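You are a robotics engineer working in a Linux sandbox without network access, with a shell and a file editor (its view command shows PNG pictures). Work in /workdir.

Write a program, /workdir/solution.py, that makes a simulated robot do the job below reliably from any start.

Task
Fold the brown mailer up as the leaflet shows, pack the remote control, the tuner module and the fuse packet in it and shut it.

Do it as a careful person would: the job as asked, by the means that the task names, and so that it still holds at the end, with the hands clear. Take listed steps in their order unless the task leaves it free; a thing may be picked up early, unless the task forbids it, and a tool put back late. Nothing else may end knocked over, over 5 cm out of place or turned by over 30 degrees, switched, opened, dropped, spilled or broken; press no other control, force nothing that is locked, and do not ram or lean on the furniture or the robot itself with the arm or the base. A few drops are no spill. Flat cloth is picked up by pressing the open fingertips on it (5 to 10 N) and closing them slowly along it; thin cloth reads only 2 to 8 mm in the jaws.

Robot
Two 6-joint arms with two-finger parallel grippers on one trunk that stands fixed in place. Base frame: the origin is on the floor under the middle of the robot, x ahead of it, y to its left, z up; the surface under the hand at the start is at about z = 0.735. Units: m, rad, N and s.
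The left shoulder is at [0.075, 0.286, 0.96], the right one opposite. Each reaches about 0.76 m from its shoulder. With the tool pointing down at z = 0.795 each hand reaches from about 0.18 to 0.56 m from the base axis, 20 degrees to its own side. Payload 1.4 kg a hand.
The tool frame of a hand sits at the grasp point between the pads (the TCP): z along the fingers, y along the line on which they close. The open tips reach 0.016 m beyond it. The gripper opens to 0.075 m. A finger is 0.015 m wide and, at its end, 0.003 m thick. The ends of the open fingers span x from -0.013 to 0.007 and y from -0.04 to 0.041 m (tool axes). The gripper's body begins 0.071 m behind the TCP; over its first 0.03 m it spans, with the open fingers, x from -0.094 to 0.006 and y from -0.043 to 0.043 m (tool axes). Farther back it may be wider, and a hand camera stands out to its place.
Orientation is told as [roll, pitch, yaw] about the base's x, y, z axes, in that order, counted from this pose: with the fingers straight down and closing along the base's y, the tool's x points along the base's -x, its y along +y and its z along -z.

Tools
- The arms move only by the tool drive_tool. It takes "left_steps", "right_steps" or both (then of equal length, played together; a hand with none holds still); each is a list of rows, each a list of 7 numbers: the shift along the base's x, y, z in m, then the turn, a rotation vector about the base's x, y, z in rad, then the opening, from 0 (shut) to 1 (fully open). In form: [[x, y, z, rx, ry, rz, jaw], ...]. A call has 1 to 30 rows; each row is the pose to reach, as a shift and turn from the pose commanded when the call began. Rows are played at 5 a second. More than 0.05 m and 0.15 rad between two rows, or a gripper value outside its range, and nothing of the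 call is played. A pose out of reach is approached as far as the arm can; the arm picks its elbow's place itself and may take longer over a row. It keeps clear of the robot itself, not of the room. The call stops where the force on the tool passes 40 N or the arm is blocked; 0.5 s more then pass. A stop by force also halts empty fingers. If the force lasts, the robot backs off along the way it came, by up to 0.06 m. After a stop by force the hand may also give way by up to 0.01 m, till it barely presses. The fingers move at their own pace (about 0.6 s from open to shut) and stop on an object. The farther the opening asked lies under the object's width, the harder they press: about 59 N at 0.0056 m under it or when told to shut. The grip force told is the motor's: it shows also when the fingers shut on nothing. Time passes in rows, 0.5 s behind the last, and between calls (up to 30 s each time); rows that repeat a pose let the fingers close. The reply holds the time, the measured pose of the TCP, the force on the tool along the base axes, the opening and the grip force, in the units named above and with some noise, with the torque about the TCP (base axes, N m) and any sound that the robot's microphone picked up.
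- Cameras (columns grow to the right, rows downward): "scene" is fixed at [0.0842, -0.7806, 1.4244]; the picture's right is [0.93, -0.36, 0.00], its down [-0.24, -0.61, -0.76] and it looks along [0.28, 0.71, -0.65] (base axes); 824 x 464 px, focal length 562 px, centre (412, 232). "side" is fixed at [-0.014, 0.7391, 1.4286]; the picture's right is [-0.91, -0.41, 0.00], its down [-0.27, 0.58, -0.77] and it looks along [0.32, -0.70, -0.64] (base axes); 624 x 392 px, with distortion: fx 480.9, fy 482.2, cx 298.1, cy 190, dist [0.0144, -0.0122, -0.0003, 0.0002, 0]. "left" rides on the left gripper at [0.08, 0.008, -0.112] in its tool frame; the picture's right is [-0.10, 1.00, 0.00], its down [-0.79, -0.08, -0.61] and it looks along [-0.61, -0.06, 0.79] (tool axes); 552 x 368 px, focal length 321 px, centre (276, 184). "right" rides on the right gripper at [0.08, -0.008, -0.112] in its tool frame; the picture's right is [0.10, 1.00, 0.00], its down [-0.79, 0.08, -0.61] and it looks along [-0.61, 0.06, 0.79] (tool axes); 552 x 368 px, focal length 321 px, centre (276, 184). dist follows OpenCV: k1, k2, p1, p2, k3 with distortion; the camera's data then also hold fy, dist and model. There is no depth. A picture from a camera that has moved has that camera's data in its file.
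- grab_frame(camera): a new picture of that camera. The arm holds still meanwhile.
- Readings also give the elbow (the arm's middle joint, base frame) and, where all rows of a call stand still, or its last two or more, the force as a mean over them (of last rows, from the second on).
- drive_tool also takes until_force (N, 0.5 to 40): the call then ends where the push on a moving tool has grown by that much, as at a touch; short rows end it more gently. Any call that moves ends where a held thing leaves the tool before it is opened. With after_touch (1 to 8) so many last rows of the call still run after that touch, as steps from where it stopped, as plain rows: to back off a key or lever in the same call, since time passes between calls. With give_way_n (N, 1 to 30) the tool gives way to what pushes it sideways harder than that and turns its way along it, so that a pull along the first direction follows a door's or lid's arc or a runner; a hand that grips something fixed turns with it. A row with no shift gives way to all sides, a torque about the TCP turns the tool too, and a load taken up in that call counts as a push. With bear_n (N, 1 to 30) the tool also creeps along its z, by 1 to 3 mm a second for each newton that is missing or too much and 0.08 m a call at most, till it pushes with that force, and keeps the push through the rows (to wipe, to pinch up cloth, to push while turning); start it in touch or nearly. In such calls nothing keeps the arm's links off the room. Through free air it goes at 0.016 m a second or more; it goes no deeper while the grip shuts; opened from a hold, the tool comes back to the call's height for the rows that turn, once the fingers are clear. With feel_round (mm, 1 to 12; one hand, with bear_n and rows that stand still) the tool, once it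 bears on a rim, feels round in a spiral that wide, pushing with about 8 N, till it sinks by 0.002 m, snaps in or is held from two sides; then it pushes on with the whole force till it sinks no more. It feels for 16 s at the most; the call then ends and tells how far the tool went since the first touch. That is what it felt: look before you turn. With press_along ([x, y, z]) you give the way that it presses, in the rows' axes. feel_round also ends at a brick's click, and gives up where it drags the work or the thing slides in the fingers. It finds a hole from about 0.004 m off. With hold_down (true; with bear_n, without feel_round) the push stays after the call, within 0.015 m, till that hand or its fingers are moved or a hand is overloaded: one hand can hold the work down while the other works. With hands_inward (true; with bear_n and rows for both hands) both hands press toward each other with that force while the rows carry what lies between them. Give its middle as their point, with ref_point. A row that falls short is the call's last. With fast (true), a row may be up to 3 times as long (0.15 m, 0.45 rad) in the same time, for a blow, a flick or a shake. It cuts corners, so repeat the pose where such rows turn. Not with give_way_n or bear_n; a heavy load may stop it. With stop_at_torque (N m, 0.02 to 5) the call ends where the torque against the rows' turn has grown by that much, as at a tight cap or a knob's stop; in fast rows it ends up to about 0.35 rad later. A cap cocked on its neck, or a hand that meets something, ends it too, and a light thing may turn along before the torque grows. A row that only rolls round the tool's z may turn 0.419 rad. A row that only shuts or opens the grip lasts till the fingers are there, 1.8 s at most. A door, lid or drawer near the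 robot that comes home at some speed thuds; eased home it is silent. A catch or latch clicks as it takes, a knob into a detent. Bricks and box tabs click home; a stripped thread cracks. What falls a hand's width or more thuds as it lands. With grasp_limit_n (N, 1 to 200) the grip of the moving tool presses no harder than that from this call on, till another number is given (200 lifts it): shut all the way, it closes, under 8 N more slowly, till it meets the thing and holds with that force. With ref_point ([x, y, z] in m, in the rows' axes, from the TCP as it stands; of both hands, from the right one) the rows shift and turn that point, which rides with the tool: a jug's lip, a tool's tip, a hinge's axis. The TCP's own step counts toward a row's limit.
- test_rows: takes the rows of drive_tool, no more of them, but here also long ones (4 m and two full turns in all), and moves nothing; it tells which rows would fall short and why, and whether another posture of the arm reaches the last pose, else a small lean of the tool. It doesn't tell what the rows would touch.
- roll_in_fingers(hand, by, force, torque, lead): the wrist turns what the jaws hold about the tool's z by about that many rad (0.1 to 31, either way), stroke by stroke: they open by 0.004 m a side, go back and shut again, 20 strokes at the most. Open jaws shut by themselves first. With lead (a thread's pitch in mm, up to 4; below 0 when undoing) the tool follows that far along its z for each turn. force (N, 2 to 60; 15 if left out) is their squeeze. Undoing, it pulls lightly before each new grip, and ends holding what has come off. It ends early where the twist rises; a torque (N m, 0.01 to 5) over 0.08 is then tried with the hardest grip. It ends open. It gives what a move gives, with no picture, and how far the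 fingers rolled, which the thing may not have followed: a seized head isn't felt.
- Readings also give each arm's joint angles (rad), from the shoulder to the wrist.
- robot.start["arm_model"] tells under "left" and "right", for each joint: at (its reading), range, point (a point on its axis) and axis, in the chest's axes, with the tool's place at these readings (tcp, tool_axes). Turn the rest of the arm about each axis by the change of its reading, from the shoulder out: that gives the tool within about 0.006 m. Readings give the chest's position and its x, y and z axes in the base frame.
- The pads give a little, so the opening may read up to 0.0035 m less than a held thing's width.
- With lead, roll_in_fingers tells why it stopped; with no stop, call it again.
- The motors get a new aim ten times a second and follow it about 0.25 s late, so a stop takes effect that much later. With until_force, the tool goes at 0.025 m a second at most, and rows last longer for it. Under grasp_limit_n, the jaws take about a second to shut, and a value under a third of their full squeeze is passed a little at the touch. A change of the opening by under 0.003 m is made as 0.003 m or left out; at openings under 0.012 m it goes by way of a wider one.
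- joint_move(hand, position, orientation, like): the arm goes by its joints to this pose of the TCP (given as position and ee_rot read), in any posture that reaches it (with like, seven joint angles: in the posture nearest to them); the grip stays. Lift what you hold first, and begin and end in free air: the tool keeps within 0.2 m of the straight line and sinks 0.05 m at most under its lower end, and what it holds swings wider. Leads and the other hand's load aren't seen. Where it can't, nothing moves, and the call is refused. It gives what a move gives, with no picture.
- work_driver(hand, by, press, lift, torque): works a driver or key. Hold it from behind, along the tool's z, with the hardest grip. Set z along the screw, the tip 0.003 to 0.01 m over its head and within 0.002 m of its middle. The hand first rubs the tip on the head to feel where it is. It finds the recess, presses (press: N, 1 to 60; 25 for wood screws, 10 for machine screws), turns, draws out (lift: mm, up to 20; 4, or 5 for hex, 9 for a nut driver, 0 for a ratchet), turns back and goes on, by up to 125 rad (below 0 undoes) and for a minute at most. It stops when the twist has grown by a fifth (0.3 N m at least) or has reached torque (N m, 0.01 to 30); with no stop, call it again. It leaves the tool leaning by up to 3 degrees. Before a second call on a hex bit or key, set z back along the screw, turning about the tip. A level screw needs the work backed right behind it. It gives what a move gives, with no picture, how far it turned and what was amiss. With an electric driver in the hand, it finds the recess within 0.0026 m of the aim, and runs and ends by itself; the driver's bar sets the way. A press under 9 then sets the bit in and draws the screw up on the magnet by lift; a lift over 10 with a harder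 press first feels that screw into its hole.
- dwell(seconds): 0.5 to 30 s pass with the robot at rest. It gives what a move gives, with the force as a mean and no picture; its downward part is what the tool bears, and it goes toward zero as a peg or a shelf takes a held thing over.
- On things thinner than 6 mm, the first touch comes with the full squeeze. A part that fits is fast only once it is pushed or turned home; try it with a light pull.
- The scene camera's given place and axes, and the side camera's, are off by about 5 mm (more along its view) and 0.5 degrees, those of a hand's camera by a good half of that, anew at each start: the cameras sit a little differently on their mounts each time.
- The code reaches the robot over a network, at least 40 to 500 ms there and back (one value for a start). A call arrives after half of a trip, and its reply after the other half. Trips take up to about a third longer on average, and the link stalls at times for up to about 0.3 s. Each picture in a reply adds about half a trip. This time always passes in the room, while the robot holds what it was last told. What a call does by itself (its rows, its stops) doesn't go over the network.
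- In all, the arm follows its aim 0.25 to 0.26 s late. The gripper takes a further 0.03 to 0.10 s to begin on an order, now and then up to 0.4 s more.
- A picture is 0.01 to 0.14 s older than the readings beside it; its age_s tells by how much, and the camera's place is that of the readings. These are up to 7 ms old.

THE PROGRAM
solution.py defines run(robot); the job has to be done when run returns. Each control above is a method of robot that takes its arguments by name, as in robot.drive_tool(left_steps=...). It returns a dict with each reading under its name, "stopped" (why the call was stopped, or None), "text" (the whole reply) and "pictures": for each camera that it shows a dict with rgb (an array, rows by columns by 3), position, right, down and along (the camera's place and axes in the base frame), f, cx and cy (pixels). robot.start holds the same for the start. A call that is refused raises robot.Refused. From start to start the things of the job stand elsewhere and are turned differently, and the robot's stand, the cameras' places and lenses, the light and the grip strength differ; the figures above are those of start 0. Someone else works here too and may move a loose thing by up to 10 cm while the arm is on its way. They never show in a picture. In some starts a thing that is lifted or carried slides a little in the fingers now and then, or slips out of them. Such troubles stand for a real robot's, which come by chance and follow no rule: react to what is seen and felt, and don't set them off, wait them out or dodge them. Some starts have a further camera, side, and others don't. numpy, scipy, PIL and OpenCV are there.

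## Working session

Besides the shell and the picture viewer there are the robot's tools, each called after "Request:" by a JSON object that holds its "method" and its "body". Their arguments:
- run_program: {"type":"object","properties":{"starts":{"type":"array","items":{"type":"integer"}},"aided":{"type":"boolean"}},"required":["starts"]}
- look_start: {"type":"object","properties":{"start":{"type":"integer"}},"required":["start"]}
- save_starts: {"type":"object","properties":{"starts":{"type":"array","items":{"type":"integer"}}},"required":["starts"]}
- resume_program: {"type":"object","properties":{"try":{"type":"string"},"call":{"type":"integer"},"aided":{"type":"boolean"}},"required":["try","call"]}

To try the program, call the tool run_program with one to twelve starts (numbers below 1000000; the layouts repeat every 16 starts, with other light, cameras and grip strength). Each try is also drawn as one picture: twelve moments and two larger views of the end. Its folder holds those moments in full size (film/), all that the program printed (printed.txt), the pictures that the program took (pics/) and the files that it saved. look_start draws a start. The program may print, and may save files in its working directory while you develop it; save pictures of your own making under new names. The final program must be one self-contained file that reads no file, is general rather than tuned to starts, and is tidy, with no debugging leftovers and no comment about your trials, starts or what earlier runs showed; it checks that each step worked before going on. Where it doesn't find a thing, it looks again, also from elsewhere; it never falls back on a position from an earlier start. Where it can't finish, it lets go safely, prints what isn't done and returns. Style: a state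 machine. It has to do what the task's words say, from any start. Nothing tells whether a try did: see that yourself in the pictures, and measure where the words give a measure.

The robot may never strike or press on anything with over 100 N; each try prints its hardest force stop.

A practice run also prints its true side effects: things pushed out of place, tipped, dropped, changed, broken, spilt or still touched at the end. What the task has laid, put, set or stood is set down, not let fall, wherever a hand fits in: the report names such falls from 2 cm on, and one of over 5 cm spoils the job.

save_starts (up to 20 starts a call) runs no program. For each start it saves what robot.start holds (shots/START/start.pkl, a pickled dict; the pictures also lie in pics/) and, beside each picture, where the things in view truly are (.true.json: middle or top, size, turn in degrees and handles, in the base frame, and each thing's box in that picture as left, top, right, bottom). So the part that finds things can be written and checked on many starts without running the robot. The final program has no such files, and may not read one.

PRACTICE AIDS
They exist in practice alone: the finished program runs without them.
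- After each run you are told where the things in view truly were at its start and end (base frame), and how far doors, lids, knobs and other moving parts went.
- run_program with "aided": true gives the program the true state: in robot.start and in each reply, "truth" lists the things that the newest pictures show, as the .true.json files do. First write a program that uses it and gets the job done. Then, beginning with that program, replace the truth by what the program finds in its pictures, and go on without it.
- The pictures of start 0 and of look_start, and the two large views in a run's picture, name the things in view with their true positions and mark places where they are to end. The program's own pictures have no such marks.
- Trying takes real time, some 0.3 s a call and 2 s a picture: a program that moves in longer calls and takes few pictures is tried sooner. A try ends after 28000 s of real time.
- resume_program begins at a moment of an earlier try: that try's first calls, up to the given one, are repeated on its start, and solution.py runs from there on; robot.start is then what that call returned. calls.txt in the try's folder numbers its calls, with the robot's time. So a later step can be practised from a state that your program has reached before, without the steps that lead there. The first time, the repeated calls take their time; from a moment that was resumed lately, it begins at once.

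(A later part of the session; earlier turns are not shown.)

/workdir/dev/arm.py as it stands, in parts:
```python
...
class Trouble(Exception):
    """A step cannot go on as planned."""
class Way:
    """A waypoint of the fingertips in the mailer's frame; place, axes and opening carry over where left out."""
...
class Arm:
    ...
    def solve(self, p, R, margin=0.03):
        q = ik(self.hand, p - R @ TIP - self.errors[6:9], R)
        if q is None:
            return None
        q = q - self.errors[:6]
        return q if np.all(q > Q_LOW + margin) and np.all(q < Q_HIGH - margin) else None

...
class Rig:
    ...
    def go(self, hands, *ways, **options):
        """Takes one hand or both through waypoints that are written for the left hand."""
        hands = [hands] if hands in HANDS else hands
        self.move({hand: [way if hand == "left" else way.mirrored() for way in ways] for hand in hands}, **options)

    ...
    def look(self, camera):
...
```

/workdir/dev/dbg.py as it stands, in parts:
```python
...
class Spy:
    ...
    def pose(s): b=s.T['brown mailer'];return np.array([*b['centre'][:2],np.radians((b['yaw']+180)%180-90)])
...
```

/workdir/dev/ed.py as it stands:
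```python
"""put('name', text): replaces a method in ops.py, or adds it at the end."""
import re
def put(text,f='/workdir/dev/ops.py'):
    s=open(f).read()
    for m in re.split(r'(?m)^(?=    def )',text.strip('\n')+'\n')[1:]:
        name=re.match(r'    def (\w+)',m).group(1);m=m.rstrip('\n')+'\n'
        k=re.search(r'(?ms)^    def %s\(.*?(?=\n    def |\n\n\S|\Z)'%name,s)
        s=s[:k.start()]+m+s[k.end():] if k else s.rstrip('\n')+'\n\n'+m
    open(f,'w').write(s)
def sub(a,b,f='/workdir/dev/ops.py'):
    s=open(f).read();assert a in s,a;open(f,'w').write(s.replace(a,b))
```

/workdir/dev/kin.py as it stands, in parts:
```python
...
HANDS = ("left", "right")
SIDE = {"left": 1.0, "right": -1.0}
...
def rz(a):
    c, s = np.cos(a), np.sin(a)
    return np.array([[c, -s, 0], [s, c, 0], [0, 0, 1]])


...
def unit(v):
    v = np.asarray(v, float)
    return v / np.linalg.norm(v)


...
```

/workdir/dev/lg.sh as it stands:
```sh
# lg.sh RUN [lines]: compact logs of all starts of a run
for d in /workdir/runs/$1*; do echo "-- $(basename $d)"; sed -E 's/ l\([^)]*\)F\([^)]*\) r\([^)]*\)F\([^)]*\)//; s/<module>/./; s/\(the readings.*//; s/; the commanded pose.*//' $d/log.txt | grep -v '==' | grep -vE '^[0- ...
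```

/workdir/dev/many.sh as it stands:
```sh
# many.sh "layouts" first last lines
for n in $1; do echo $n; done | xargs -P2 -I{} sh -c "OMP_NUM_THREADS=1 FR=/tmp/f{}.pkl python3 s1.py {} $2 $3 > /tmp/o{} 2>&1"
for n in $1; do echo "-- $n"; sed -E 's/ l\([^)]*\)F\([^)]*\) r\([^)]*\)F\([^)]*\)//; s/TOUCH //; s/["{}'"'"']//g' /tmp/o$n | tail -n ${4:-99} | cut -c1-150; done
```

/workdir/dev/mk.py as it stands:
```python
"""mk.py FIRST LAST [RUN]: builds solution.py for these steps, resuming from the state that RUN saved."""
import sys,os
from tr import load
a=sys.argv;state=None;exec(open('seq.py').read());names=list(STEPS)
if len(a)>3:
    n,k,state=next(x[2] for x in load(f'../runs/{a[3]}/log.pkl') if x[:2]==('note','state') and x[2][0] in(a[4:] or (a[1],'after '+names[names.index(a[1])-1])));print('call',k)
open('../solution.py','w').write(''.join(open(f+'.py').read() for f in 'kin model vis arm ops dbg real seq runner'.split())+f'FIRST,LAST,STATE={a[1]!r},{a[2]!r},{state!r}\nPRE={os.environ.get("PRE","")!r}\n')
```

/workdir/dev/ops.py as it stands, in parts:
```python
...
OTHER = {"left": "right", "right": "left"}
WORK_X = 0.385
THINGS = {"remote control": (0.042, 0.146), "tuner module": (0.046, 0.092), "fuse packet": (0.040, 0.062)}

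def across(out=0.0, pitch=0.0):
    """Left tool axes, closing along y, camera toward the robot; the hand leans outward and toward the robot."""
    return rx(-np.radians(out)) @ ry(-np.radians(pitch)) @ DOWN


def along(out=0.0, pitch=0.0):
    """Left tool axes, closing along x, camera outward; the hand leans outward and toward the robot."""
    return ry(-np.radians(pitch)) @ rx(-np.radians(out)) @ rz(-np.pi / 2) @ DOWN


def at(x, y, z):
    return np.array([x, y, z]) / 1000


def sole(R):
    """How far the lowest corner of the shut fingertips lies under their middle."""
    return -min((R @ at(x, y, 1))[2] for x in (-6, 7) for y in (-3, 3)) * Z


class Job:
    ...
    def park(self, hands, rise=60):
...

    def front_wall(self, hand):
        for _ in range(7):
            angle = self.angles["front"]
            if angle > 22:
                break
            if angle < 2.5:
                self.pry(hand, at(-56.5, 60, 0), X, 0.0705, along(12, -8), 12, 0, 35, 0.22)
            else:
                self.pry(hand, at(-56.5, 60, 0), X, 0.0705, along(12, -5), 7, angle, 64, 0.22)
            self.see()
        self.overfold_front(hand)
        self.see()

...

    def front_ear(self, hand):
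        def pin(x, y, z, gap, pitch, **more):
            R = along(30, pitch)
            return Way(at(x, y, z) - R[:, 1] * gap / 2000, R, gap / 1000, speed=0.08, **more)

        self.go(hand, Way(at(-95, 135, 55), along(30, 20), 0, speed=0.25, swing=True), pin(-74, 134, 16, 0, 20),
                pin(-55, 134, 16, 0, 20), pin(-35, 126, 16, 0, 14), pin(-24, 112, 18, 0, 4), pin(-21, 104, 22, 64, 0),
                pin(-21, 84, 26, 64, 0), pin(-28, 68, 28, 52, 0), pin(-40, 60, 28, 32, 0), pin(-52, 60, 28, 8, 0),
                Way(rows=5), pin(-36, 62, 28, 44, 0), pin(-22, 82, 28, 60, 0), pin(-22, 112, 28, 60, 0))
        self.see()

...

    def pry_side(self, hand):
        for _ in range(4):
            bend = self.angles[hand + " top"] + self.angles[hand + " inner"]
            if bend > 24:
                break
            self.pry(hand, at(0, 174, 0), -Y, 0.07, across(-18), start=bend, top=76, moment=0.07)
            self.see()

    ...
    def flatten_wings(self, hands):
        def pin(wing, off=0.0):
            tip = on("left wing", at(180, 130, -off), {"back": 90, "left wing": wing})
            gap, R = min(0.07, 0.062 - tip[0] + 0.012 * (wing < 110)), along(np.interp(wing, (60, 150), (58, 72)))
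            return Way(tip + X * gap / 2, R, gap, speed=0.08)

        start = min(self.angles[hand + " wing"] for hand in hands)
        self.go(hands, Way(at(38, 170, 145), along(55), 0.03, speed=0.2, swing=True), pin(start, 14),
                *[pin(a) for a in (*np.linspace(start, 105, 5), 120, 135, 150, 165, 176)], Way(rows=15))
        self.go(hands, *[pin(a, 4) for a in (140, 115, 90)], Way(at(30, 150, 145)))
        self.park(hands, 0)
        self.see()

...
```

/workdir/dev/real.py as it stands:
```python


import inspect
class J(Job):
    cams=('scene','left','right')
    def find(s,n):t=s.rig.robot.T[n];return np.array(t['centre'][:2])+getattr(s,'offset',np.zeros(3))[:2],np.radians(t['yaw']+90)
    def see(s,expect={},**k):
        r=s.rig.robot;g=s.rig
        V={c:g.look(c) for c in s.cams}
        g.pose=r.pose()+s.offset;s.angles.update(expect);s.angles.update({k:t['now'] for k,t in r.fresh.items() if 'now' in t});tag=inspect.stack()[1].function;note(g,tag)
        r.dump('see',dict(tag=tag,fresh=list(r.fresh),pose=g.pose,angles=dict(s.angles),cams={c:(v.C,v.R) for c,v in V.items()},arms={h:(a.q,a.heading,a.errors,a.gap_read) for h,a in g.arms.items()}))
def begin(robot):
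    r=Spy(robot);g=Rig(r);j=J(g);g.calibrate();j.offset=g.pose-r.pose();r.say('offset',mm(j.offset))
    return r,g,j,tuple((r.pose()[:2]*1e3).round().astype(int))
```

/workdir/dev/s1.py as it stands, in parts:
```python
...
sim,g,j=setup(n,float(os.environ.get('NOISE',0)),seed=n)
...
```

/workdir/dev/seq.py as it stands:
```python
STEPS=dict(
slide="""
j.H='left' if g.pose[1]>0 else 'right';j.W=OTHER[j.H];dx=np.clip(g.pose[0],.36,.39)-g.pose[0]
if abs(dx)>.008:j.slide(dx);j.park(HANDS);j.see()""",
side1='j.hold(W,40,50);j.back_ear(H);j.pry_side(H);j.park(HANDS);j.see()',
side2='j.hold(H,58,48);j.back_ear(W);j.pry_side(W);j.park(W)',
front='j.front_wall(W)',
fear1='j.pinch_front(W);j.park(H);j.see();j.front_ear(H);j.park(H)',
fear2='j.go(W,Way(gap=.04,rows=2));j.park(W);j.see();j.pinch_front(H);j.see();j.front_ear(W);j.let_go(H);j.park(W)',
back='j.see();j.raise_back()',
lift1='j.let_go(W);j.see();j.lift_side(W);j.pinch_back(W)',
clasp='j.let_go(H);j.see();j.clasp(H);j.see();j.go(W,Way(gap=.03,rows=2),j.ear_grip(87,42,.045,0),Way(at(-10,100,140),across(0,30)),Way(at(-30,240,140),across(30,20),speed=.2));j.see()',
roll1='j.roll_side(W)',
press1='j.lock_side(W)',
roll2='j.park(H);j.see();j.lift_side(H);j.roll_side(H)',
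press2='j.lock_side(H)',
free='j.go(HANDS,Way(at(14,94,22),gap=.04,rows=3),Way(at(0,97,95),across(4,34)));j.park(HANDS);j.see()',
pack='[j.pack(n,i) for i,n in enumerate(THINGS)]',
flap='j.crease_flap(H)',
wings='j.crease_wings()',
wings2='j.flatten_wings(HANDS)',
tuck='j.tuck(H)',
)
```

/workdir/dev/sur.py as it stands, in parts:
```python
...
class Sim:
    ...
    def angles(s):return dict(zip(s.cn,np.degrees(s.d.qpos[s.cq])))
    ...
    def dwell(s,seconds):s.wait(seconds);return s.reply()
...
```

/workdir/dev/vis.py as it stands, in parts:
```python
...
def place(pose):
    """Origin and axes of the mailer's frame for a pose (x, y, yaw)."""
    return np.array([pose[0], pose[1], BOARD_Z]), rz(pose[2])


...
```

```bash
cd /workdir/dev; python3 - <<'EOF'
from ed import *
put('''
    def centre(self):
        """Carries the tray by its side walls to where both hands reach its lid."""
        def grip(z, gap, **more):
            return Way(at(0, 94.5, z), across(4, 30), gap, **more)

        self.go(HANDS, grip(110, 0.045, speed=0.25, swing=True), grip(48, 0.045), Way(gap=0.0085, rows=1), Way(rows=3), grip(52, None))
        self.rig.pose = np.array([LID_X, 0.0, 0.0])
        self.go(HANDS, grip(52, None, speed=0.06), grip(47, None), Way(gap=0.04, rows=3), grip(100, None))
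        self.park(HANDS)
        self.see()

    def press_lid(self, hand):
        R = along(25, 3)
        p = at(-32, 10, 73) + sole(R)
        self.go(hand, Way(p + 0.07 * Z, R, 0, speed=0.25, swing=True), Way(p + 0.03 * Z), Way(p, force=-6 * Z, speed=0.05),
                Way(force=-18 * Z, rows=4), Way(force=-18 * Z, rows=5), Way(rows=2), Way(p + 0.04 * Z))
        self.park(hand)
        self.see()

    def choose_grasp(self, hand, p, yaw):
        """The most upright axes with which a hand reaches a lying thing across its width, and their lean."""
        origin, B = place(self.rig.pose)
        arm, margin = self.rig.arms[hand], 0.02 * unit([p[0] - 0.06, p[1] - 0.3 * SIDE[hand], 0])
        options = [(abs(lean - 5) + 2.5 * abs(tilt) - 4 * np.cos(yaw + turn), lean, tilt, turn)
                   for lean in range(-20, 41, 5) for tilt in range(-25, 26, 5) for turn in (0, np.pi)]
        for _, lean, tilt, turn in sorted(options):
            R = rz(yaw + turn) @ across(tilt, lean)
            parts = p + HAND_PARTS @ R.T
            near = np.abs((parts - origin) @ B)
            if (parts[:, 0].min() > 0.19 and not np.any((near[:, 0] < 0.095) & (near[:, 1] < 0.185))
                    and all(arm.solve(p + shift, R, 0.1) is not None for shift in (0, margin, margin + 0.05 * Z))):
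                return B.T @ (p - origin), B.T @ R, lean
        raise Trouble("a thing lies out of reach")
''')
sub("WORK_X = 0.385\n","WORK_X = 0.39\nLID_X = 0.405\nHAND_PARTS = np.array([(0.092, 0, -0.143), (-0.085, 0.03, -0.1), (-0.085, -0.03, -0.1), (0, 0.045, -0.08), (0, -0.045, -0.08)])\n")
sub("dx=np.clip(g.pose[0],.36,.39)-g.pose[0]","dx=min(.035,np.clip(g.pose[0],.355,.39)-g.pose[0])",'seq.py')
sub("flap='j.crease","centre='if np.hypot(g.pose[0]-LID_X,g.pose[1])>.03:j.centre()',\nflap='j.crease",'seq.py')
sub("tuck='j.tuck(H)',","tuck='j.tuck(H)',\nshut='if j.angles[\"lid\"]<88:j.press_lid(H)',",'seq.py')
sub("V={c:g.look(c) for c in s.cams}","V={c:g.look(c) for c in s.cams+('side',)*s.side};r.dwell(seconds=.5)",'real.py')
sub("j.offset=g.pose","j.side='side' in robot.start['pictures'];j.offset=g.pose",'real.py')
sub("    cams=(","    side=False;cams=(",'real.py')
EOF
sh many.sh "1 3 6 4 14 2" slide shut 99 | grep -E '^--|!|TROUBLE|tuck.*lid=(9|[0-5] )|Error|centre|press_lid' | grep -v 'a click$' | cut -c1-130
```

```text
-- 1
359 centre (401,-1,-0) -0 
425 tuck (390,-4,-0) 0 lid=95 flap=85
-- 3
79 !  right-body: (11, 12)
262 !  left-body: (11, 7)
266 !  sound: a click left-body: (7, 8)
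347 centre (401,-1,-0) 0 
403 tuck (396,0,-0) -1 lid=9 flap=115
413 tuck (392,3,-0) -0 lid=95 flap=85
-- 6
88 !  left-body: (11, 27)
336 !  arms: (9, 13)
351 centre (402,-3,-0) -0 
416 tuck (390,-6,-0) -1 lid=95 flap=85
-- 4
88 !  left-body: (4, 28)
94 !  left-body: (7, 26)
426 press_lid (378,-15,-0) 0 
-- 14
361 centre (400,1,-0) -0 
427 tuck (392,-2,-0) -1 lid=95 flap=85
-- 2
350 centre (401,1,-0) -0 
416 tuck (391,-1,-0) -0 lid=95 flap=85
```

```bash
cd /workdir/dev; python3 - <<'EOF'
from ed import *
sub("120, 135, 150, 165, 176)], Way(rows=15))","120, 135, 150, 165)], Way(rows=15))")
EOF
sh many.sh "4 6" wings2 shut 99 | grep -E '^--|!|TROUBLE|tuck.*lid=(9|[0-5] )|Error|flatten|press_lid' ; python3 mk.py slide shut
```

```text
-- 4
397 flatten_wings (382,-14,-0) 1 lw=92 rw=92
402 tuck (382,-14,-0) 1 back=91 lid=5 flap=131
412 tuck (381,-14,-0) 0 lid=95 flap=85
426 press_lid (381,-14,-0) 0 
-- 6
401 flatten_wings (394,-4,-0) -1 lw=92 rw=92
406 tuck (394,-4,-0) -1 back=91 lid=5 flap=133
416 tuck (392,-4,-0) -1 back=88 lid=95 flap=85
430 press_lid (392,-4,-0) -1 
```

Request:
{"method": "run_program", "body": {"starts": [0,1,3,6,10,15], "aided": true}}

```text
start 0: the program ran to its end; ended at 397 s after 222 calls; force stops 0; side effects: pk mailer front is still touched; pk mailer left inner is still touched; pk mailer right back ear is still touched; pk mailer left roll is still touched; picture: runs/030_start0/film.png
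truly, at the start (base frame, m): brown mailer middle [0.317, -0.02, 0.747], turned -90.0 degrees; remote control middle [0.418, 0.393, 0.754], turned 67.0 degrees; brown mailer inside top [0.321, -0.02, 0.749], turned -90.0 degrees; tuner module middle [0.506, -0.393, 0.754], turned 96.0 degrees; fuse packet middle [0.272, -0.408, 0.754], turned -114.0 degrees; brown mailer left front ear middle [0.226, 0.1, 0.747], turned to -0.0 degrees (shut 90.0, open 0.0); brown mailer left outer wall middle [0.317, 0.114, 0.747], turned to 0.0 degrees (shut 90.0, open 0.0); brown mailer left wall top middle [0.317, 0.153, 0.747], turned to -0.0 degrees (shut 90.0, open 0.0); brown mailer front wall middle [0.225, -0.02, 0.747], turned to 0.0 degrees (shut 90.0, open 0.0); brown mailer left inner wall middle [0.317, 0.191, 0.747], turned to -0.0 degrees (shut 90.0, open 0.0); brown mailer right inner wall middle [0.317, -0.231, 0.747], turned to -0.0 degrees (shut 90.0, open 0.0); brown mailer left back ear middle [0.408, 0.1, 0.747], turned to 0.0 degrees (shut 90.0, open 0.0); brown mailer right wall top middle [0.317, -0.193, 0.747], turned to -0.0 degrees (shut 90.0, open 0.0); brown mailer right outer wall middle [0.317, -0.154, 0.747], turned to 0.0 degrees (shut 90.0, open 0.0); black work board middle [0.397, -0.02, 0.74], turned -90.0 degrees; brown mailer back wall middle [0.409, -0.02, 0.747], turned to -0.0 degrees (shut 90.0, open 0.0)
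truly, at the end (base frame, m): brown mailer middle [0.407, -0.024, 0.747], turned -85.0 degrees; remote control middle [0.419, 0.393, 0.754], turned 67.0 degrees; brown mailer inside top [0.411, -0.024, 0.749], turned -85.0 degrees; tuner module middle [0.507, -0.393, 0.754], turned 96.0 degrees; fuse packet middle [0.273, -0.408, 0.754], turned -114.0 degrees; brown mailer left outer wall middle [0.398, 0.074, 0.783], turned to 89.5 degrees (shut 90.0, open 0.0); brown mailer left inner wall middle [0.399, 0.064, 0.786], turned to 101.6 degrees (shut 90.0, open 0.0); brown mailer left front ear middle [0.368, 0.068, 0.781], turned to 89.5 degrees (shut 90.0, open 0.0); brown mailer left wall top middle [0.399, 0.071, 0.819], turned to 72.1 degrees (shut 90.0, open 0.0); brown mailer right front ear middle [0.384, -0.127, 0.781], turned to 77.0 degrees (shut 90.0, open 0.0); brown mailer front wall middle [0.351, -0.029, 0.783], turned to 91.0 degrees (shut 90.0, open 0.0); brown mailer right back ear middle [0.447, -0.105, 0.781], turned to 116.8 degrees (shut 90.0, open 0.0); black work board middle [0.398, -0.02, 0.74], turned -90.0 degrees; brown mailer right outer wall middle [0.418, -0.158, 0.747], turned to 0.1 degrees (shut 90.0, open 0.0); brown mailer back wall middle [0.462, -0.02, 0.783], turned to 91.2 degrees (shut 90.0, open 0.0); brown mailer left lid wing middle [0.452, 0.093, 0.873], turned to -1.4 degrees (shut 90.0, open 0.0)
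truly, parts that move: brown mailer left front ear turns from 90 (shut) to 0 (open) degrees: -0 at the start, -2.7 to 132.9 on the way, 89.5 at the end; brown mailer left outer wall turns from 90 (shut) to 0 (open) degrees: 0 at the start, 0 to 90.4 on the way, 89.5 at the end; brown mailer left wall top turns from 90 (shut) to 0 (open) degrees: -0 at the start, -0.1 to 72.5 on the way, 72.1 at the end; brown mailer front wall turns from 90 (shut) to 0 (open) degrees: 0 at the start, 0 to 136 on the way, 91 at the end; brown mailer left inner wall turns from 90 (shut) to 0 (open) degrees: -0 at the start, -0 to 124.3 on the way, 101.6 at the end; brown mailer right inner wall turns from 90 (shut) to 0 (open) degrees: -0 at the start, -0 to 24.8 on the way, 24.4 at the end; brown mailer left back ear turns from 90 (shut) to 0 (open) degrees: 0 at the start, 0 to 90.2 on the way, 90.1 at the end; brown mailer right wall top turns from 90 (shut) to 0 (open) degrees: -0 at the start, -0.1 to 3.7 on the way, 3.7 at the end

start 1: the program ran to its end; ended at 388 s after 240 calls; force stops 1, the hardest at 40 N; side effects: pk mailer left inner is still touched; pk mailer right front ear is still touched; picture: runs/030_start1/film.png
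truly, at the start (base frame, m): brown mailer middle [0.409, -0.105, 0.747], turned -90.0 degrees; remote control middle [0.395, 0.272, 0.754], turned 8.0 degrees; brown mailer inside top [0.413, -0.105, 0.749], turned -90.0 degrees; tuner module middle [0.574, -0.333, 0.754], turned -23.0 degrees; fuse packet middle [0.409, -0.456, 0.754], turned 109.0 degrees; brown mailer left front ear middle [0.319, 0.016, 0.747], turned to -0.0 degrees (shut 90.0, open 0.0); brown mailer left outer wall middle [0.409, 0.029, 0.747], turned to 0.0 degrees (shut 90.0, open 0.0); brown mailer front wall middle [0.317, -0.104, 0.747], turned to 0.0 degrees (shut 90.0, open 0.0); brown mailer left wall top middle [0.409, 0.068, 0.747], turned to -0.0 degrees (shut 90.0, open 0.0); brown mailer left inner wall middle [0.41, 0.106, 0.747], turned to -0.0 degrees (shut 90.0, open 0.0); brown mailer left back ear middle [0.5, 0.015, 0.747], turned to 0.0 degrees (shut 90.0, open 0.0); brown mailer right front ear middle [0.318, -0.224, 0.747], turned to -0.0 degrees (shut 90.0, open 0.0); black work board middle [0.489, -0.105, 0.74], turned -90.0 degrees; brown mailer back wall middle [0.501, -0.105, 0.747], turned to -0.0 degrees (shut 90.0, open 0.0); brown mailer right outer wall middle [0.408, -0.239, 0.747], turned to 0.0 degrees (shut 90.0, open 0.0); brown mailer right inner wall middle [0.408, -0.316, 0.747], turned to -0.0 degrees (shut 90.0, open 0.0)
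truly, at the end (base frame, m): brown mailer middle [0.404, -0.106, 0.747], turned -96.0 degrees; remote control middle [0.404, 0.237, 0.754], turned 16.0 degrees; brown mailer inside top [0.408, -0.106, 0.749], turned -96.0 degrees; tuner module middle [0.574, -0.333, 0.754], turned -23.0 degrees; fuse packet middle [0.409, -0.456, 0.754], turned 109.0 degrees; brown mailer left front ear middle [0.384, -0.004, 0.781], turned to 78.8 degrees (shut 90.0, open 0.0); brown mailer left outer wall middle [0.417, 0.028, 0.747], turned to 0.0 degrees (shut 90.0, open 0.0); brown mailer left inner wall middle [0.418, 0.034, 0.75], turned to 154.1 degrees (shut 90.0, open 0.0); brown mailer right front ear middle [0.363, -0.186, 0.781], turned to 114.8 degrees (shut 90.0, open 0.0); brown mailer left wall top middle [0.421, 0.066, 0.749], turned to 25.9 degrees (shut 90.0, open 0.0); brown mailer left back ear middle [0.478, -0.018, 0.789], turned to 89.7 degrees (shut 90.0, open 0.0); brown mailer right back ear middle [0.459, -0.207, 0.789], turned to 88.5 degrees (shut 90.0, open 0.0); brown mailer right outer wall middle [0.39, -0.239, 0.748], turned to 0.2 degrees (shut 90.0, open 0.0); brown mailer front wall middle [0.349, -0.1, 0.783], turned to 92.4 degrees (shut 90.0, open 0.0); brown mailer right wall top middle [0.387, -0.278, 0.748], turned to 5.1 degrees (shut 90.0, open 0.0); black work board middle [0.49, -0.105, 0.74], turned -90.0 degrees
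truly, parts that move: brown mailer left front ear turns from 90 (shut) to 0 (open) degrees: -0 at the start, -1.2 to 78.8 on the way, 78.8 at the end; brown mailer left outer wall turns from 90 (shut) to 0 (open) degrees: 0 at the start, -0.1 to 49 on the way, 0 at the end; brown mailer front wall turns from 90 (shut) to 0 (open) degrees: 0 at the start, 0 to 134.4 on the way, 92.4 at the end; brown mailer left wall top turns from 90 (shut) to 0 (open) degrees: -0 at the start, -0.1 to 25.9 on the way, 25.9 at the end; brown mailer left inner wall turns from 90 (shut) to 0 (open) degrees: -0 at the start, -0 to 154.1 on the way, 154.1 at the end; brown mailer left back ear turns from 90 (shut) to 0 (open) degrees: 0 at the start, 0 to 90.6 on the way, 89.7 at the end; brown mailer right front ear turns from 90 (shut) to 0 (open) degrees: -0 at the start, -1.2 to 136.6 on the way, 114.8 at the end; brown mailer back wall turns from 90 (shut) to 0 (open) degrees: -0 at the start, -0.2 to 87.9 on the way, 42.4 at the end

start 3: the program ran to its end; ended at 446 s after 280 calls; force stops 0; side effects: pk fuses is still touched; picture: runs/030_start3/film.png
truly, at the start (base frame, m): brown mailer middle [0.362, 0.1, 0.747], turned -90.0 degrees; remote control middle [0.403, 0.491, 0.754], turned 94.0 degrees; brown mailer inside top [0.366, 0.1, 0.749], turned -90.0 degrees; tuner module middle [0.561, -0.256, 0.754], turned 95.0 degrees; fuse packet middle [0.282, -0.236, 0.754], turned 47.0 degrees; brown mailer right wall top middle [0.362, -0.073, 0.747], turned to -0.0 degrees (shut 90.0, open 0.0); brown mailer right inner wall middle [0.362, -0.111, 0.747], turned to -0.0 degrees (shut 90.0, open 0.0); brown mailer left outer wall middle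 [0.362, 0.234, 0.747], turned to 0.0 degrees (shut 90.0, open 0.0); brown mailer right outer wall middle [0.362, -0.034, 0.747], turned to 0.0 degrees (shut 90.0, open 0.0); brown mailer left front ear middle [0.271, 0.22, 0.747], turned to -0.0 degrees (shut 90.0, open 0.0); brown mailer left wall top middle [0.362, 0.273, 0.747], turned to -0.0 degrees (shut 90.0, open 0.0); brown mailer right front ear middle [0.271, -0.02, 0.747], turned to -0.0 degrees (shut 90.0, open 0.0); brown mailer left back ear middle [0.453, 0.221, 0.747], turned to 0.0 degrees (shut 90.0, open 0.0); brown mailer left inner wall middle [0.362, 0.311, 0.747], turned to -0.0 degrees (shut 90.0, open 0.0); brown mailer front wall middle [0.27, 0.1, 0.747], turned to 0.0 degrees (shut 90.0, open 0.0); brown mailer back wall middle [0.454, 0.1, 0.747], turned to -0.0 degrees (shut 90.0, open 0.0)
truly, at the end (base frame, m): brown mailer middle [0.394, 0.11, 0.747], turned -95.0 degrees; remote control middle [0.398, 0.118, 0.757], turned -6.0 degrees; brown mailer inside top [0.398, 0.11, 0.749], turned -95.0 degrees; tuner module middle [0.399, 0.103, 0.773], turned 175.0 degrees; fuse packet middle [0.28, -0.237, 0.806], turned 46.0 degrees; brown mailer left lid wing middle [0.462, 0.218, 0.873], turned to 0.1 degrees (shut 90.0, open 0.0); brown mailer left wall top middle [0.402, 0.205, 0.819], turned to 88.8 degrees (shut 90.0, open 0.0); brown mailer left outer wall middle [0.402, 0.208, 0.783], turned to 89.6 degrees (shut 90.0, open 0.0); brown mailer tuck flap middle [0.455, 0.105, 0.96], turned to -0.0 degrees (shut 90.0, open 0.0); brown mailer lid middle [0.453, 0.105, 0.873], turned to -1.1 degrees (shut 90.0, open 0.0); brown mailer front wall middle [0.337, 0.115, 0.783],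 turned to 89.1 degrees (shut 90.0, open 0.0); brown mailer right wall top middle [0.386, 0.015, 0.819], turned to 89.2 degrees (shut 90.0, open 0.0); brown mailer right inner wall middle [0.386, 0.019, 0.784], turned to 90.3 degrees (shut 90.0, open 0.0); brown mailer right lid wing middle [0.443, -0.008, 0.873], turned to 0.3 degrees (shut 90.0, open 0.0); brown mailer right back ear middle [0.417, 0.013, 0.782], turned to 89.5 degrees (shut 90.0, open 0.0); brown mailer back wall middle [0.451, 0.105, 0.783], turned to 89.3 degrees (shut 90.0, open 0.0)
truly, parts that move: brown mailer right wall top turns from 90 (shut) to 0 (open) degrees: -0 at the start, -0 to 90.1 on the way, 89.2 at the end; brown mailer right inner wall turns from 90 (shut) to 0 (open) degrees: -0 at the start, -0 to 123.6 on the way, 90.3 at the end; brown mailer left outer wall turns from 90 (shut) to 0 (open) degrees: 0 at the start, 0 to 90.4 on the way, 89.6 at the end; brown mailer right outer wall turns from 90 (shut) to 0 (open) degrees: 0 at the start, 0 to 90.4 on the way, 89.6 at the end; brown mailer left front ear turns from 90 (shut) to 0 (open) degrees: -0 at the start, -1.3 to 135.5 on the way, 89.5 at the end; brown mailer left wall top turns from 90 (shut) to 0 (open) degrees: -0 at the start, -0 to 89.5 on the way, 88.8 at the end; brown mailer right front ear turns from 90 (shut) to 0 (open) degrees: -0 at the start, -1.3 to 172 on the way, 89.5 at the end; brown mailer left back ear turns from 90 (shut) to 0 (open) degrees: 0 at the start, 0 to 120.8 on the way, 89.5 at the end

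start 6: the program ran to its end; ended at 301 s after 181 calls; force stops 1, the hardest at 41 N; side effects: pk mailer left back ear is still touched; pk mailer right front ear is still touched; picture: runs/030_start6/film.png
truly, at the start (base frame, m): brown mailer middle [0.31, -0.045, 0.747], turned -91.0 degrees; remote control middle [0.323, 0.356, 0.754], turned -44.0 degrees; brown mailer inside top [0.314, -0.045, 0.749], turned -91.0 degrees; tuner module middle [0.469, -0.282, 0.754], turned -169.0 degrees; fuse packet middle [0.266, -0.371, 0.754], turned -103.0 degrees; brown mailer left outer wall middle [0.312, 0.089, 0.747], turned to 0.0 degrees (shut 90.0, open 0.0); brown mailer left front ear middle [0.221, 0.077, 0.747], turned to -0.0 degrees (shut 90.0, open 0.0); brown mailer left wall top middle [0.313, 0.128, 0.747], turned to -0.0 degrees (shut 90.0, open 0.0); brown mailer front wall middle [0.218, -0.044, 0.747], turned to 0.0 degrees (shut 90.0, open 0.0); brown mailer left back ear middle [0.402, 0.074, 0.747], turned to 0.0 degrees (shut 90.0, open 0.0); brown mailer left inner wall middle [0.313, 0.166, 0.747], turned to -0.0 degrees (shut 90.0, open 0.0); brown mailer back wall middle [0.402, -0.046, 0.747], turned to -0.0 degrees (shut 90.0, open 0.0); black work board middle [0.39, -0.046, 0.74], turned -91.0 degrees; brown mailer right inner wall middle [0.307, -0.256, 0.747], turned to -0.0 degrees (shut 90.0, open 0.0); brown mailer right wall top middle [0.307, -0.218, 0.747], turned to -0.0 degrees (shut 90.0, open 0.0); brown mailer right outer wall middle [0.308, -0.179, 0.747], turned to 0.0 degrees (shut 90.0, open 0.0)
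truly, at the end (base frame, m): brown mailer middle [0.402, -0.044, 0.747], turned -94.0 degrees; remote control middle [0.323, 0.356, 0.754], turned -44.0 degrees; brown mailer inside top [0.406, -0.044, 0.749], turned -94.0 degrees; tuner module middle [0.469, -0.283, 0.754], turned -168.0 degrees; fuse packet middle [0.266, -0.371, 0.754], turned -103.0 degrees; brown mailer left back ear middle [0.442, 0.049, 0.783], turned to 89.8 degrees (shut 90.0, open 0.0); brown mailer right front ear middle [0.361, -0.124, 0.783], turned to 118.0 degrees (shut 90.0, open 0.0); brown mailer left outer wall middle [0.411, 0.09, 0.753], turned to 8.8 degrees (shut 90.0, open 0.0); brown mailer right back ear middle [0.431, -0.145, 0.783], turned to 79.8 degrees (shut 90.0, open 0.0); brown mailer left front ear middle [0.37, 0.069, 0.783], turned to 50.6 degrees (shut 90.0, open 0.0); brown mailer left lid wing middle [0.477, 0.065, 0.873], turned to -1.4 degrees (shut 90.0, open 0.0); brown mailer right lid wing middle [0.463, -0.161, 0.873], turned to -0.7 degrees (shut 90.0, open 0.0); brown mailer left wall top middle [0.413, 0.128, 0.759], turned to 3.7 degrees (shut 90.0, open 0.0); brown mailer back wall middle [0.461, -0.047, 0.783], turned to 85.8 degrees (shut 90.0, open 0.0); brown mailer right outer wall middle [0.394, -0.178, 0.749], turned to 3.2 degrees (shut 90.0, open 0.0); brown mailer front wall middle [0.344, -0.04, 0.783], turned to 86.3 degrees (shut 90.0, open 0.0)
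truly, parts that move: brown mailer left outer wall turns from 90 (shut) to 0 (open) degrees: 0 at the start, 0 to 55.1 on the way, 8.8 at the end; brown mailer left front ear turns from 90 (shut) to 0 (open) degrees: -0 at the start, -2.7 to 100.4 on the way, 50.6 at the end; brown mailer left wall top turns from 90 (shut) to 0 (open) degrees: -0 at the start, -0 to 16.7 on the way, 3.7 at the end; brown mailer front wall turns from 90 (shut) to 0 (open) degrees: 0 at the start, 0 to 136.1 on the way, 86.3 at the end; brown mailer left back ear turns from 90 (shut) to 0 (open) degrees: 0 at the start, 0 to 89.8 on the way, 89.8 at the end; brown mailer left inner wall turns from 90 (shut) to 0 (open) degrees: -0 at the start, -0 to 52.9 on the way, 19.2 at the end; brown mailer back wall turns from 90 (shut) to 0 (open) degrees: -0 at the start, -0 to 87 on the way, 85.8 at the end; brown mailer right inner wall turns from 90 (shut) to 0 (open) degrees: -0 at the start, -0 to 54.5 on the way, 24.5 at the end

start 10: the program ran to its end; ended at 290 s after 199 calls; force stops 1, the hardest at 40 N; side effects: pk mailer right back ear is still touched; picture: runs/030_start10/film.png
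truly, at the start (base frame, m): brown mailer middle [0.461, -0.034, 0.747], turned -90.0 degrees; remote control middle [0.477, 0.343, 0.754], turned 27.0 degrees; brown mailer inside top [0.465, -0.034, 0.749], turned -90.0 degrees; tuner module middle [0.625, -0.382, 0.754], turned 97.0 degrees; fuse packet middle [0.419, -0.42, 0.754], turned -88.0 degrees; brown mailer right front ear middle [0.37, -0.154, 0.747], turned to -0.0 degrees (shut 90.0, open 0.0); brown mailer right inner wall middle [0.461, -0.245, 0.747], turned to -0.0 degrees (shut 90.0, open 0.0); brown mailer right wall top middle [0.461, -0.207, 0.747], turned to -0.0 degrees (shut 90.0, open 0.0); brown mailer right outer wall middle [0.461, -0.168, 0.747], turned to 0.0 degrees (shut 90.0, open 0.0); brown mailer front wall middle [0.369, -0.034, 0.747], turned to 0.0 degrees (shut 90.0, open 0.0); brown mailer right back ear middle [0.551, -0.154, 0.747], turned to 0.0 degrees (shut 90.0, open 0.0); brown mailer left inner wall middle [0.461, 0.177, 0.747], turned to -0.0 degrees (shut 90.0, open 0.0); brown mailer left wall top middle [0.461, 0.139, 0.747], turned to -0.0 degrees (shut 90.0, open 0.0); black work board middle [0.541, -0.034, 0.74], turned -90.0 degrees; brown mailer back wall middle [0.553, -0.034, 0.747], turned to -0.0 degrees (shut 90.0, open 0.0); brown mailer left front ear middle [0.37, 0.086, 0.747], turned to -0.0 degrees (shut 90.0, open 0.0)
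truly, at the end (base frame, m): brown mailer middle [0.399, -0.029, 0.747], turned -99.0 degrees; remote control middle [0.477, 0.343, 0.754], turned 27.0 degrees; brown mailer inside top [0.403, -0.03, 0.749], turned -99.0 degrees; tuner module middle [0.625, -0.382, 0.754], turned 97.0 degrees; fuse packet middle [0.42, -0.42, 0.754], turned -88.0 degrees; brown mailer right back ear middle [0.448, -0.149, 0.786], turned to 52.5 degrees (shut 90.0, open 0.0); brown mailer left inner wall middle [0.43, 0.171, 0.783], turned to 22.7 degrees (shut 90.0, open 0.0); brown mailer right outer wall middle [0.379, -0.162, 0.748], turned to 0.2 degrees (shut 90.0, open 0.0); brown mailer right lid wing middle [0.525, -0.164, 0.837], turned to 0.1 degrees (shut 90.0, open 0.0); brown mailer right front ear middle [0.345, -0.117, 0.787], turned to 89.8 degrees (shut 90.0, open 0.0); brown mailer right wall top middle [0.373, -0.2, 0.748], turned to 4.5 degrees (shut 90.0, open 0.0); brown mailer back wall middle [0.48, -0.042, 0.773], turned to 45.3 degrees (shut 90.0, open 0.0); brown mailer left wall top middle [0.425, 0.14, 0.762], turned to 3.7 degrees (shut 90.0, open 0.0); brown mailer right inner wall middle [0.368, -0.234, 0.765], turned to 23.9 degrees (shut 90.0, open 0.0); brown mailer lid middle [0.543, -0.051, 0.837], turned to -0.1 degrees (shut 90.0, open 0.0); brown mailer front wall middle [0.335, -0.02, 0.782], turned to 76.0 degrees (shut 90.0, open 0.0)
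truly, parts that move: brown mailer right front ear turns from 90 (shut) to 0 (open) degrees: -0 at the start, -2.7 to 136.8 on the way, 89.8 at the end; brown mailer right inner wall turns from 90 (shut) to 0 (open) degrees: -0 at the start, -0 to 54.8 on the way, 23.9 at the end; brown mailer right wall top turns from 90 (shut) to 0 (open) degrees: -0 at the start, -0.1 to 16.7 on the way, 4.5 at the end; brown mailer right outer wall turns from 90 (shut) to 0 (open) degrees: 0 at the start, 0 to 4.3 on the way, 0.2 at the end; brown mailer front wall turns from 90 (shut) to 0 (open) degrees: 0 at the start, 0 to 136.1 on the way, 76 at the end; brown mailer right back ear turns from 90 (shut) to 0 (open) degrees: 0 at the start, 0 to 89 on the way, 52.5 at the end; brown mailer left inner wall turns from 90 (shut) to 0 (open) degrees: -0 at the start, -0 to 52.4 on the way, 22.7 at the end; brown mailer left wall top turns from 90 (shut) to 0 (open) degrees: -0 at the start, -0 to 14.9 on the way, 3.7 at the end

start 15: the program ran to its end; ended at 37 s after 29 calls; force stops 1, the hardest at 40 N; side effects: pk mailer back is still touched; picture: runs/030_start15/film.png
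truly, at the start (base frame, m): brown mailer middle [0.412, 0.04, 0.747], turned -89.0 degrees; remote control middle [0.466, 0.417, 0.754], turned 109.0 degrees; brown mailer inside top [0.416, 0.04, 0.749], turned -89.0 degrees; tuner module middle [0.615, -0.301, 0.754], turned -157.0 degrees; fuse packet middle [0.444, -0.306, 0.754], turned -99.0 degrees; brown mailer left front ear middle [0.32, 0.159, 0.747], turned to -0.0 degrees (shut 90.0, open 0.0); brown mailer front wall middle [0.32, 0.039, 0.747], turned to 0.0 degrees (shut 90.0, open 0.0); brown mailer left outer wall middle [0.41, 0.174, 0.747], turned to 0.0 degrees (shut 90.0, open 0.0); brown mailer left wall top middle [0.41, 0.213, 0.747], turned to -0.0 degrees (shut 90.0, open 0.0); brown mailer left inner wall middle [0.409, 0.251, 0.747], turned to -0.0 degrees (shut 90.0, open 0.0); brown mailer left back ear middle [0.501, 0.161, 0.747], turned to 0.0 degrees (shut 90.0, open 0.0); brown mailer right front ear middle [0.322, -0.081, 0.747], turned to -0.0 degrees (shut 90.0, open 0.0); black work board middle [0.492, 0.041, 0.74], turned -89.0 degrees; brown mailer back wall middle [0.504, 0.041, 0.747], turned to -0.0 degrees (shut 90.0, open 0.0); brown mailer right outer wall middle [0.413, -0.094, 0.747], turned to 0.0 degrees (shut 90.0, open 0.0); brown mailer right wall top middle [0.413, -0.133, 0.747], turned to -0.0 degrees (shut 90.0, open 0.0)
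truly, at the end (base frame, m): brown mailer middle [0.378, 0.04, 0.747], turned -90.0 degrees; remote control middle [0.466, 0.417, 0.754], turned 109.0 degrees; brown mailer inside top [0.382, 0.04, 0.749], turned -90.0 degrees; tuner module middle [0.615, -0.301, 0.754], turned -157.0 degrees; fuse packet middle [0.444, -0.306, 0.754], turned -99.0 degrees; brown mailer left back ear middle [0.468, 0.161, 0.747], turned to 0.1 degrees (shut 90.0, open 0.0); brown mailer right back ear middle [0.47, -0.079, 0.747], turned to 0.1 degrees (shut 90.0, open 0.0); brown mailer right outer wall middle [0.379, -0.094, 0.747], turned to 0.0 degrees (shut 90.0, open 0.0); brown mailer left wall top middle [0.377, 0.213, 0.747], turned to -0.0 degrees (shut 90.0, open 0.0); brown mailer left outer wall middle [0.378, 0.174, 0.747], turned to 0.0 degrees (shut 90.0, open 0.0); brown mailer back wall middle [0.471, 0.041, 0.747], turned to 0.0 degrees (shut 90.0, open 0.0); brown mailer left inner wall middle [0.377, 0.251, 0.747], turned to 0.0 degrees (shut 90.0, open 0.0); black work board middle [0.492, 0.041, 0.74], turned -89.0 degrees; brown mailer left lid wing middle [0.56, 0.155, 0.747], turned to 0.1 degrees (shut 90.0, open 0.0); brown mailer right front ear middle [0.288, -0.08, 0.747], turned to 0.1 degrees (shut 90.0, open 0.0); brown mailer front wall middle [0.287, 0.04, 0.747], turned to 0.0 degrees (shut 90.0, open 0.0)
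truly, parts that move: brown mailer left front ear turns from 90 (shut) to 0 (open) degrees: -0 at the start, -0 to -0 on the way, 0 at the end; brown mailer front wall turns from 90 (shut) to 0 (open) degrees: 0 at the start, 0 to 0 on the way, 0 at the end; brown mailer left outer wall turns from 90 (shut) to 0 (open) degrees: 0 at the start, 0 to 0 on the way, 0 at the end; brown mailer left wall top turns from 90 (shut) to 0 (open) degrees: -0 at the start, -0 to -0 on the way, -0 at the end; brown mailer left inner wall turns from 90 (shut) to 0 (open) degrees: -0 at the start, -0 to -0 on the way, 0 at the end; brown mailer left back ear turns from 90 (shut) to 0 (open) degrees: 0 at the start, 0 to 0.1 on the way, 0.1 at the end; brown mailer right front ear turns from 90 (shut) to 0 (open) degrees: -0 at the start, -0 to 0.1 on the way, 0.1 at the end; brown mailer back wall turns from 90 (shut) to 0 (open) degrees: -0 at the start, -0 to -0 on the way, 0 at the end
```

```bash
cd /workdir/dev; sh lg.sh 030 7 | cut -c1-170
```

```text
-- 030_start0
279 . (384,-18,0) 1 lo=34 lbe=88 rbe=85
291 clasp (384,-18,0) 1 front=92 rbe=117
301 . (400,-22,0) 3 front=88 back=92
311 ! stopped in row 7 (left hand): the held thing left the tool
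315 roll_side (400,-22,0) 4 lo=90 lt=54 front=91 li=122
394 TROUBLE Trouble('the tabs do not click home') ['lock_side']
397 run (407,-24,0) 5 lt=72 li=102
-- 030_start1
346 . (391,-99,0) 0 lfe=43 lo=28 lbe=90
359 clasp (392,-99,0) 0 lfe=36 lo=1 front=93 rfe=116
370 . (392,-99,0) 0 back=65
384 roll_side (404,-106,0) -6 lfe=72 lt=15 li=142 rbe=97
385 ! stopped in row 4 (left hand): the force on the tool passed its limit at 40 N 
385 TROUBLE Trouble('a move was cut short') ['lock_side', 'go', 'move', 'play']
388 run (404,-106,0) -6 lfe=79 lt=26 li=154 back=42 rbe=88
-- 030_start10
251 lift_side (389,-35,1) 0 front=60 lfe=64 lo=53
264 . (389,-35,0) 0 lfe=44 lo=29 lbe=89
275 clasp (389,-34,0) 0 rfe=137 front=94 lfe=36 lo=0
285 . (393,-32,8) -3 rfe=90 ro=4 front=76 rbe=47 back=54
288 ! stopped in row 11 (left hand): the force on the tool passed its limit at 40 N 
288 TROUBLE Trouble('a move was cut short') ['roll_side', 'go', 'move', 'play']
290 run (399,-29,0) -9 ro=0 rbe=52 back=45
-- 030_start15
14 offset (6,-7,-17)
35 ! stopped in row 16 (left hand): the force on the tool passed its limit at 40 N 
35 TROUBLE Trouble('a move was cut short') ['back_ear', 'pry', 'go', 'move', 'play']
37 run (378,40,0) 0 
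-- 030_start3
377 ! stopped in row 19 (left hand): the held thing left the tool
384 !  heard: click, click
392 . (396,110,0) -5 lt=89 li=90
414 pack (394,110,0) -5 
436 pack (394,110,0) -5 
444 TROUBLE Trouble('the right hand does not reach [0.39  0.122 0.846]') ['pack', 'go', 'move', 'stretch', 'joints']
446 run (394,110,0) -5 
-- 030_start6
251 raise_back (402,-44,0) -3 lbe=89 back=86 ro=3 rbe=86
259 . (402,-44,0) -3 lfe=48 lbe=82
275 lift_side (402,-44,1) -3 lo=55 lfe=69 front=61 li=19
289 . (402,-44,0) -3 lo=33 lfe=54 lbe=89 rbe=80
298 ! stopped in row 9 (right hand): the force on the tool passed its limit at 41 N 
298 TROUBLE Trouble('a move was cut short') ['clasp', 'go', 'move', 'play']
301 run (402,-44,0) -4 lo=9 lfe=51 front=86 rfe=118
```

```bash
cd /workdir/dev
for s in 0 1 10 6; do sh lg.sh 030_start$s | grep -v '!' | awk '{$1=$1};1' | sed -E 's/\([0-9,-]+\) //; s/front_wall/FW/; s/back_ear/BE/; s/pry_side/PS/; s/front_ear/FE/; s/raise_back/RB/;s/front=/f=/g' | tr '\n' ';' | cut -c1-1100; echo; done
```

```text
-- 030_start0;15 offset (5,11,0);46 BE 0 rbe=23;57 BE 0 rbe=89;68 PS 0 ri=25 rt=4;91 BE 0 lbe=20;102 BE 0 lbe=89;114 PS 0 lt=4 li=24;127 FW -2 f=5;136 FW -2 f=23;148 FW -2 f=76;160 . -2 f=86;171 FE -2 rfe=90;181 . -2 f=76;189 . -2 f=86;200 FE -3 lfe=90;210 . -2 f=74 rfe=77;235 RB 0 lbe=70 back=30 rbe=70;242 RB 2 lbe=86 back=87 rbe=90;250 . 2 lbe=79;265 lift_side 1 lo=58 li=20;279 . 1 lo=34 lbe=88 rbe=85;291 clasp 1 f=92 rbe=117;301 . 3 f=88 back=92;315 roll_side 4 lo=90 lt=54 f=91 li=122;394 TROUBLE Trouble('the tabs do not click home') ['lock_side'];397 run 5 lt=72 li=102;

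-- 030_start1;17 offset (0,-15,0);48 BE -1 rbe=20;59 BE -1 rbe=88;71 PS -1 ri=20 rt=5;95 BE -1 lbe=19;106 BE -1 lbe=90;118 PS -1 lt=5 li=19;127 PS -1 li=29;141 FW -1;150 FW -2;158 FW -2;166 FW -4 f=4;176 FW -4 f=23;190 FW -4 f=75;202 . -4 f=86;213 FE -3 rfe=90;224 . -3 f=72;232 . -3 f=86;244 FE -2 lfe=29;254 . -2 f=73 rfe=86;280 RB 0 lbe=69 back=24 rbe=69;300 RB 0 back=39;308 RB 1 lbe=87 back=87 rbe=87;316 . 1 lbe=78;332 lift_side 1 lfe=60 lo=49 f=59 li=24;346 . 0 lfe=43 lo=28 lbe=90;359 clasp 0 lfe=36 lo=1 f=93 rfe=116;370 . 0 back=65;384 roll_side -6 lfe=72 lt=15 li=142 rbe=97;385 TROUBLE Trouble('a move was cut short') ['lock_side', 'go', 'move', 'play'];388 run -6 lfe=79 lt=26 li=154 back=42 rbe=88;-- 030_start10;15 offset (-1,16,0);44 BE -1 rbe=22;54 BE -1 rbe=87;65 PS -1 ri=24 rt=5;87 BE -1 lbe=19;97 BE -1 lbe=91;108 PS -1 li=24 lt=3;121 FW -3 f=7;129 FW -3 f=29;141 FW -3 f=76;151 . -3 f=86;162 FE -3 rfe=90;171 . -3 f=70;178 . -3 f=86;189 FE -3 lfe=37;198 . -2 rfe=81 f=75;223 RB 0 rbe=69 back=28 lbe=69;229 RB -1 rbe=87 back=86 lbe=88;237 . -1 lbe=77;251 lift_side 0 f=60 lfe=64 

-- 030_start10;15 offset (-1,16,0);44 BE -1 rbe=22;54 BE -1 rbe=87;65 PS -1 ri=24 rt=5;87 BE -1 lbe=19;97 BE -1 lbe=91;108 PS -1 li=24 lt=3;121 FW -3 f=7;129 FW -3 f=29;141 FW -3 f=76;151 . -3 f=86;162 FE -3 rfe=90;171 . -3 f=70;178 . -3 f=86;189 FE -3 lfe=37;198 . -2 rfe=81 f=75;223 RB 0 rbe=69 back=28 lbe=69;229 RB -1 rbe=87 back=86 lbe=88;237 . -1 lbe=77;251 lift_side 0 f=60 lfe=64 lo=53;264 . 0 lfe=44 lo=29 lbe=89;275 clasp 0 rfe=137 f=94 lfe=36 lo=0;285 . -3 rfe=90 ro=4 f=76 rbe=47 back=54;288 TROUBLE Trouble('a move was cut short') ['roll_side', 'go', 'move', 'play'];290 run -9 ro=0 rbe=52 back=45;

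-- 030_start6;16 offset (-12,0,17);48 BE 0 rbe=26;59 BE 0 rbe=89;70 PS 0 ri=25 rt=4;94 BE 0 lbe=25;106 BE 0 lbe=90;118 PS 0 lt=4 li=24;131 FW -2 f=4;141 FW -2 f=24;153 FW -2 f=76;164 . -2 f=86;176 FE -1 rfe=92;187 . -2 f=72;196 . -1 f=86;207 FE 1 lfe=51;218 . 2 f=74 rfe=87;244 RB -2 lbe=70 back=33 rbe=68;251 RB -3 lbe=89 back=86 ro=3 rbe=86;259 . -3 lfe=48 lbe=82;275 lift_side -3 lo=55 lfe=69 f=61 li=19;289 . -3 lo=33 lfe=54 lbe=89 rbe=80;298 TROUBLE Trouble('a move was cut short') ['clasp', 'go', 'move', 'play'];301 run -4 lo=9 lfe=51 f=86 rfe=118;
```

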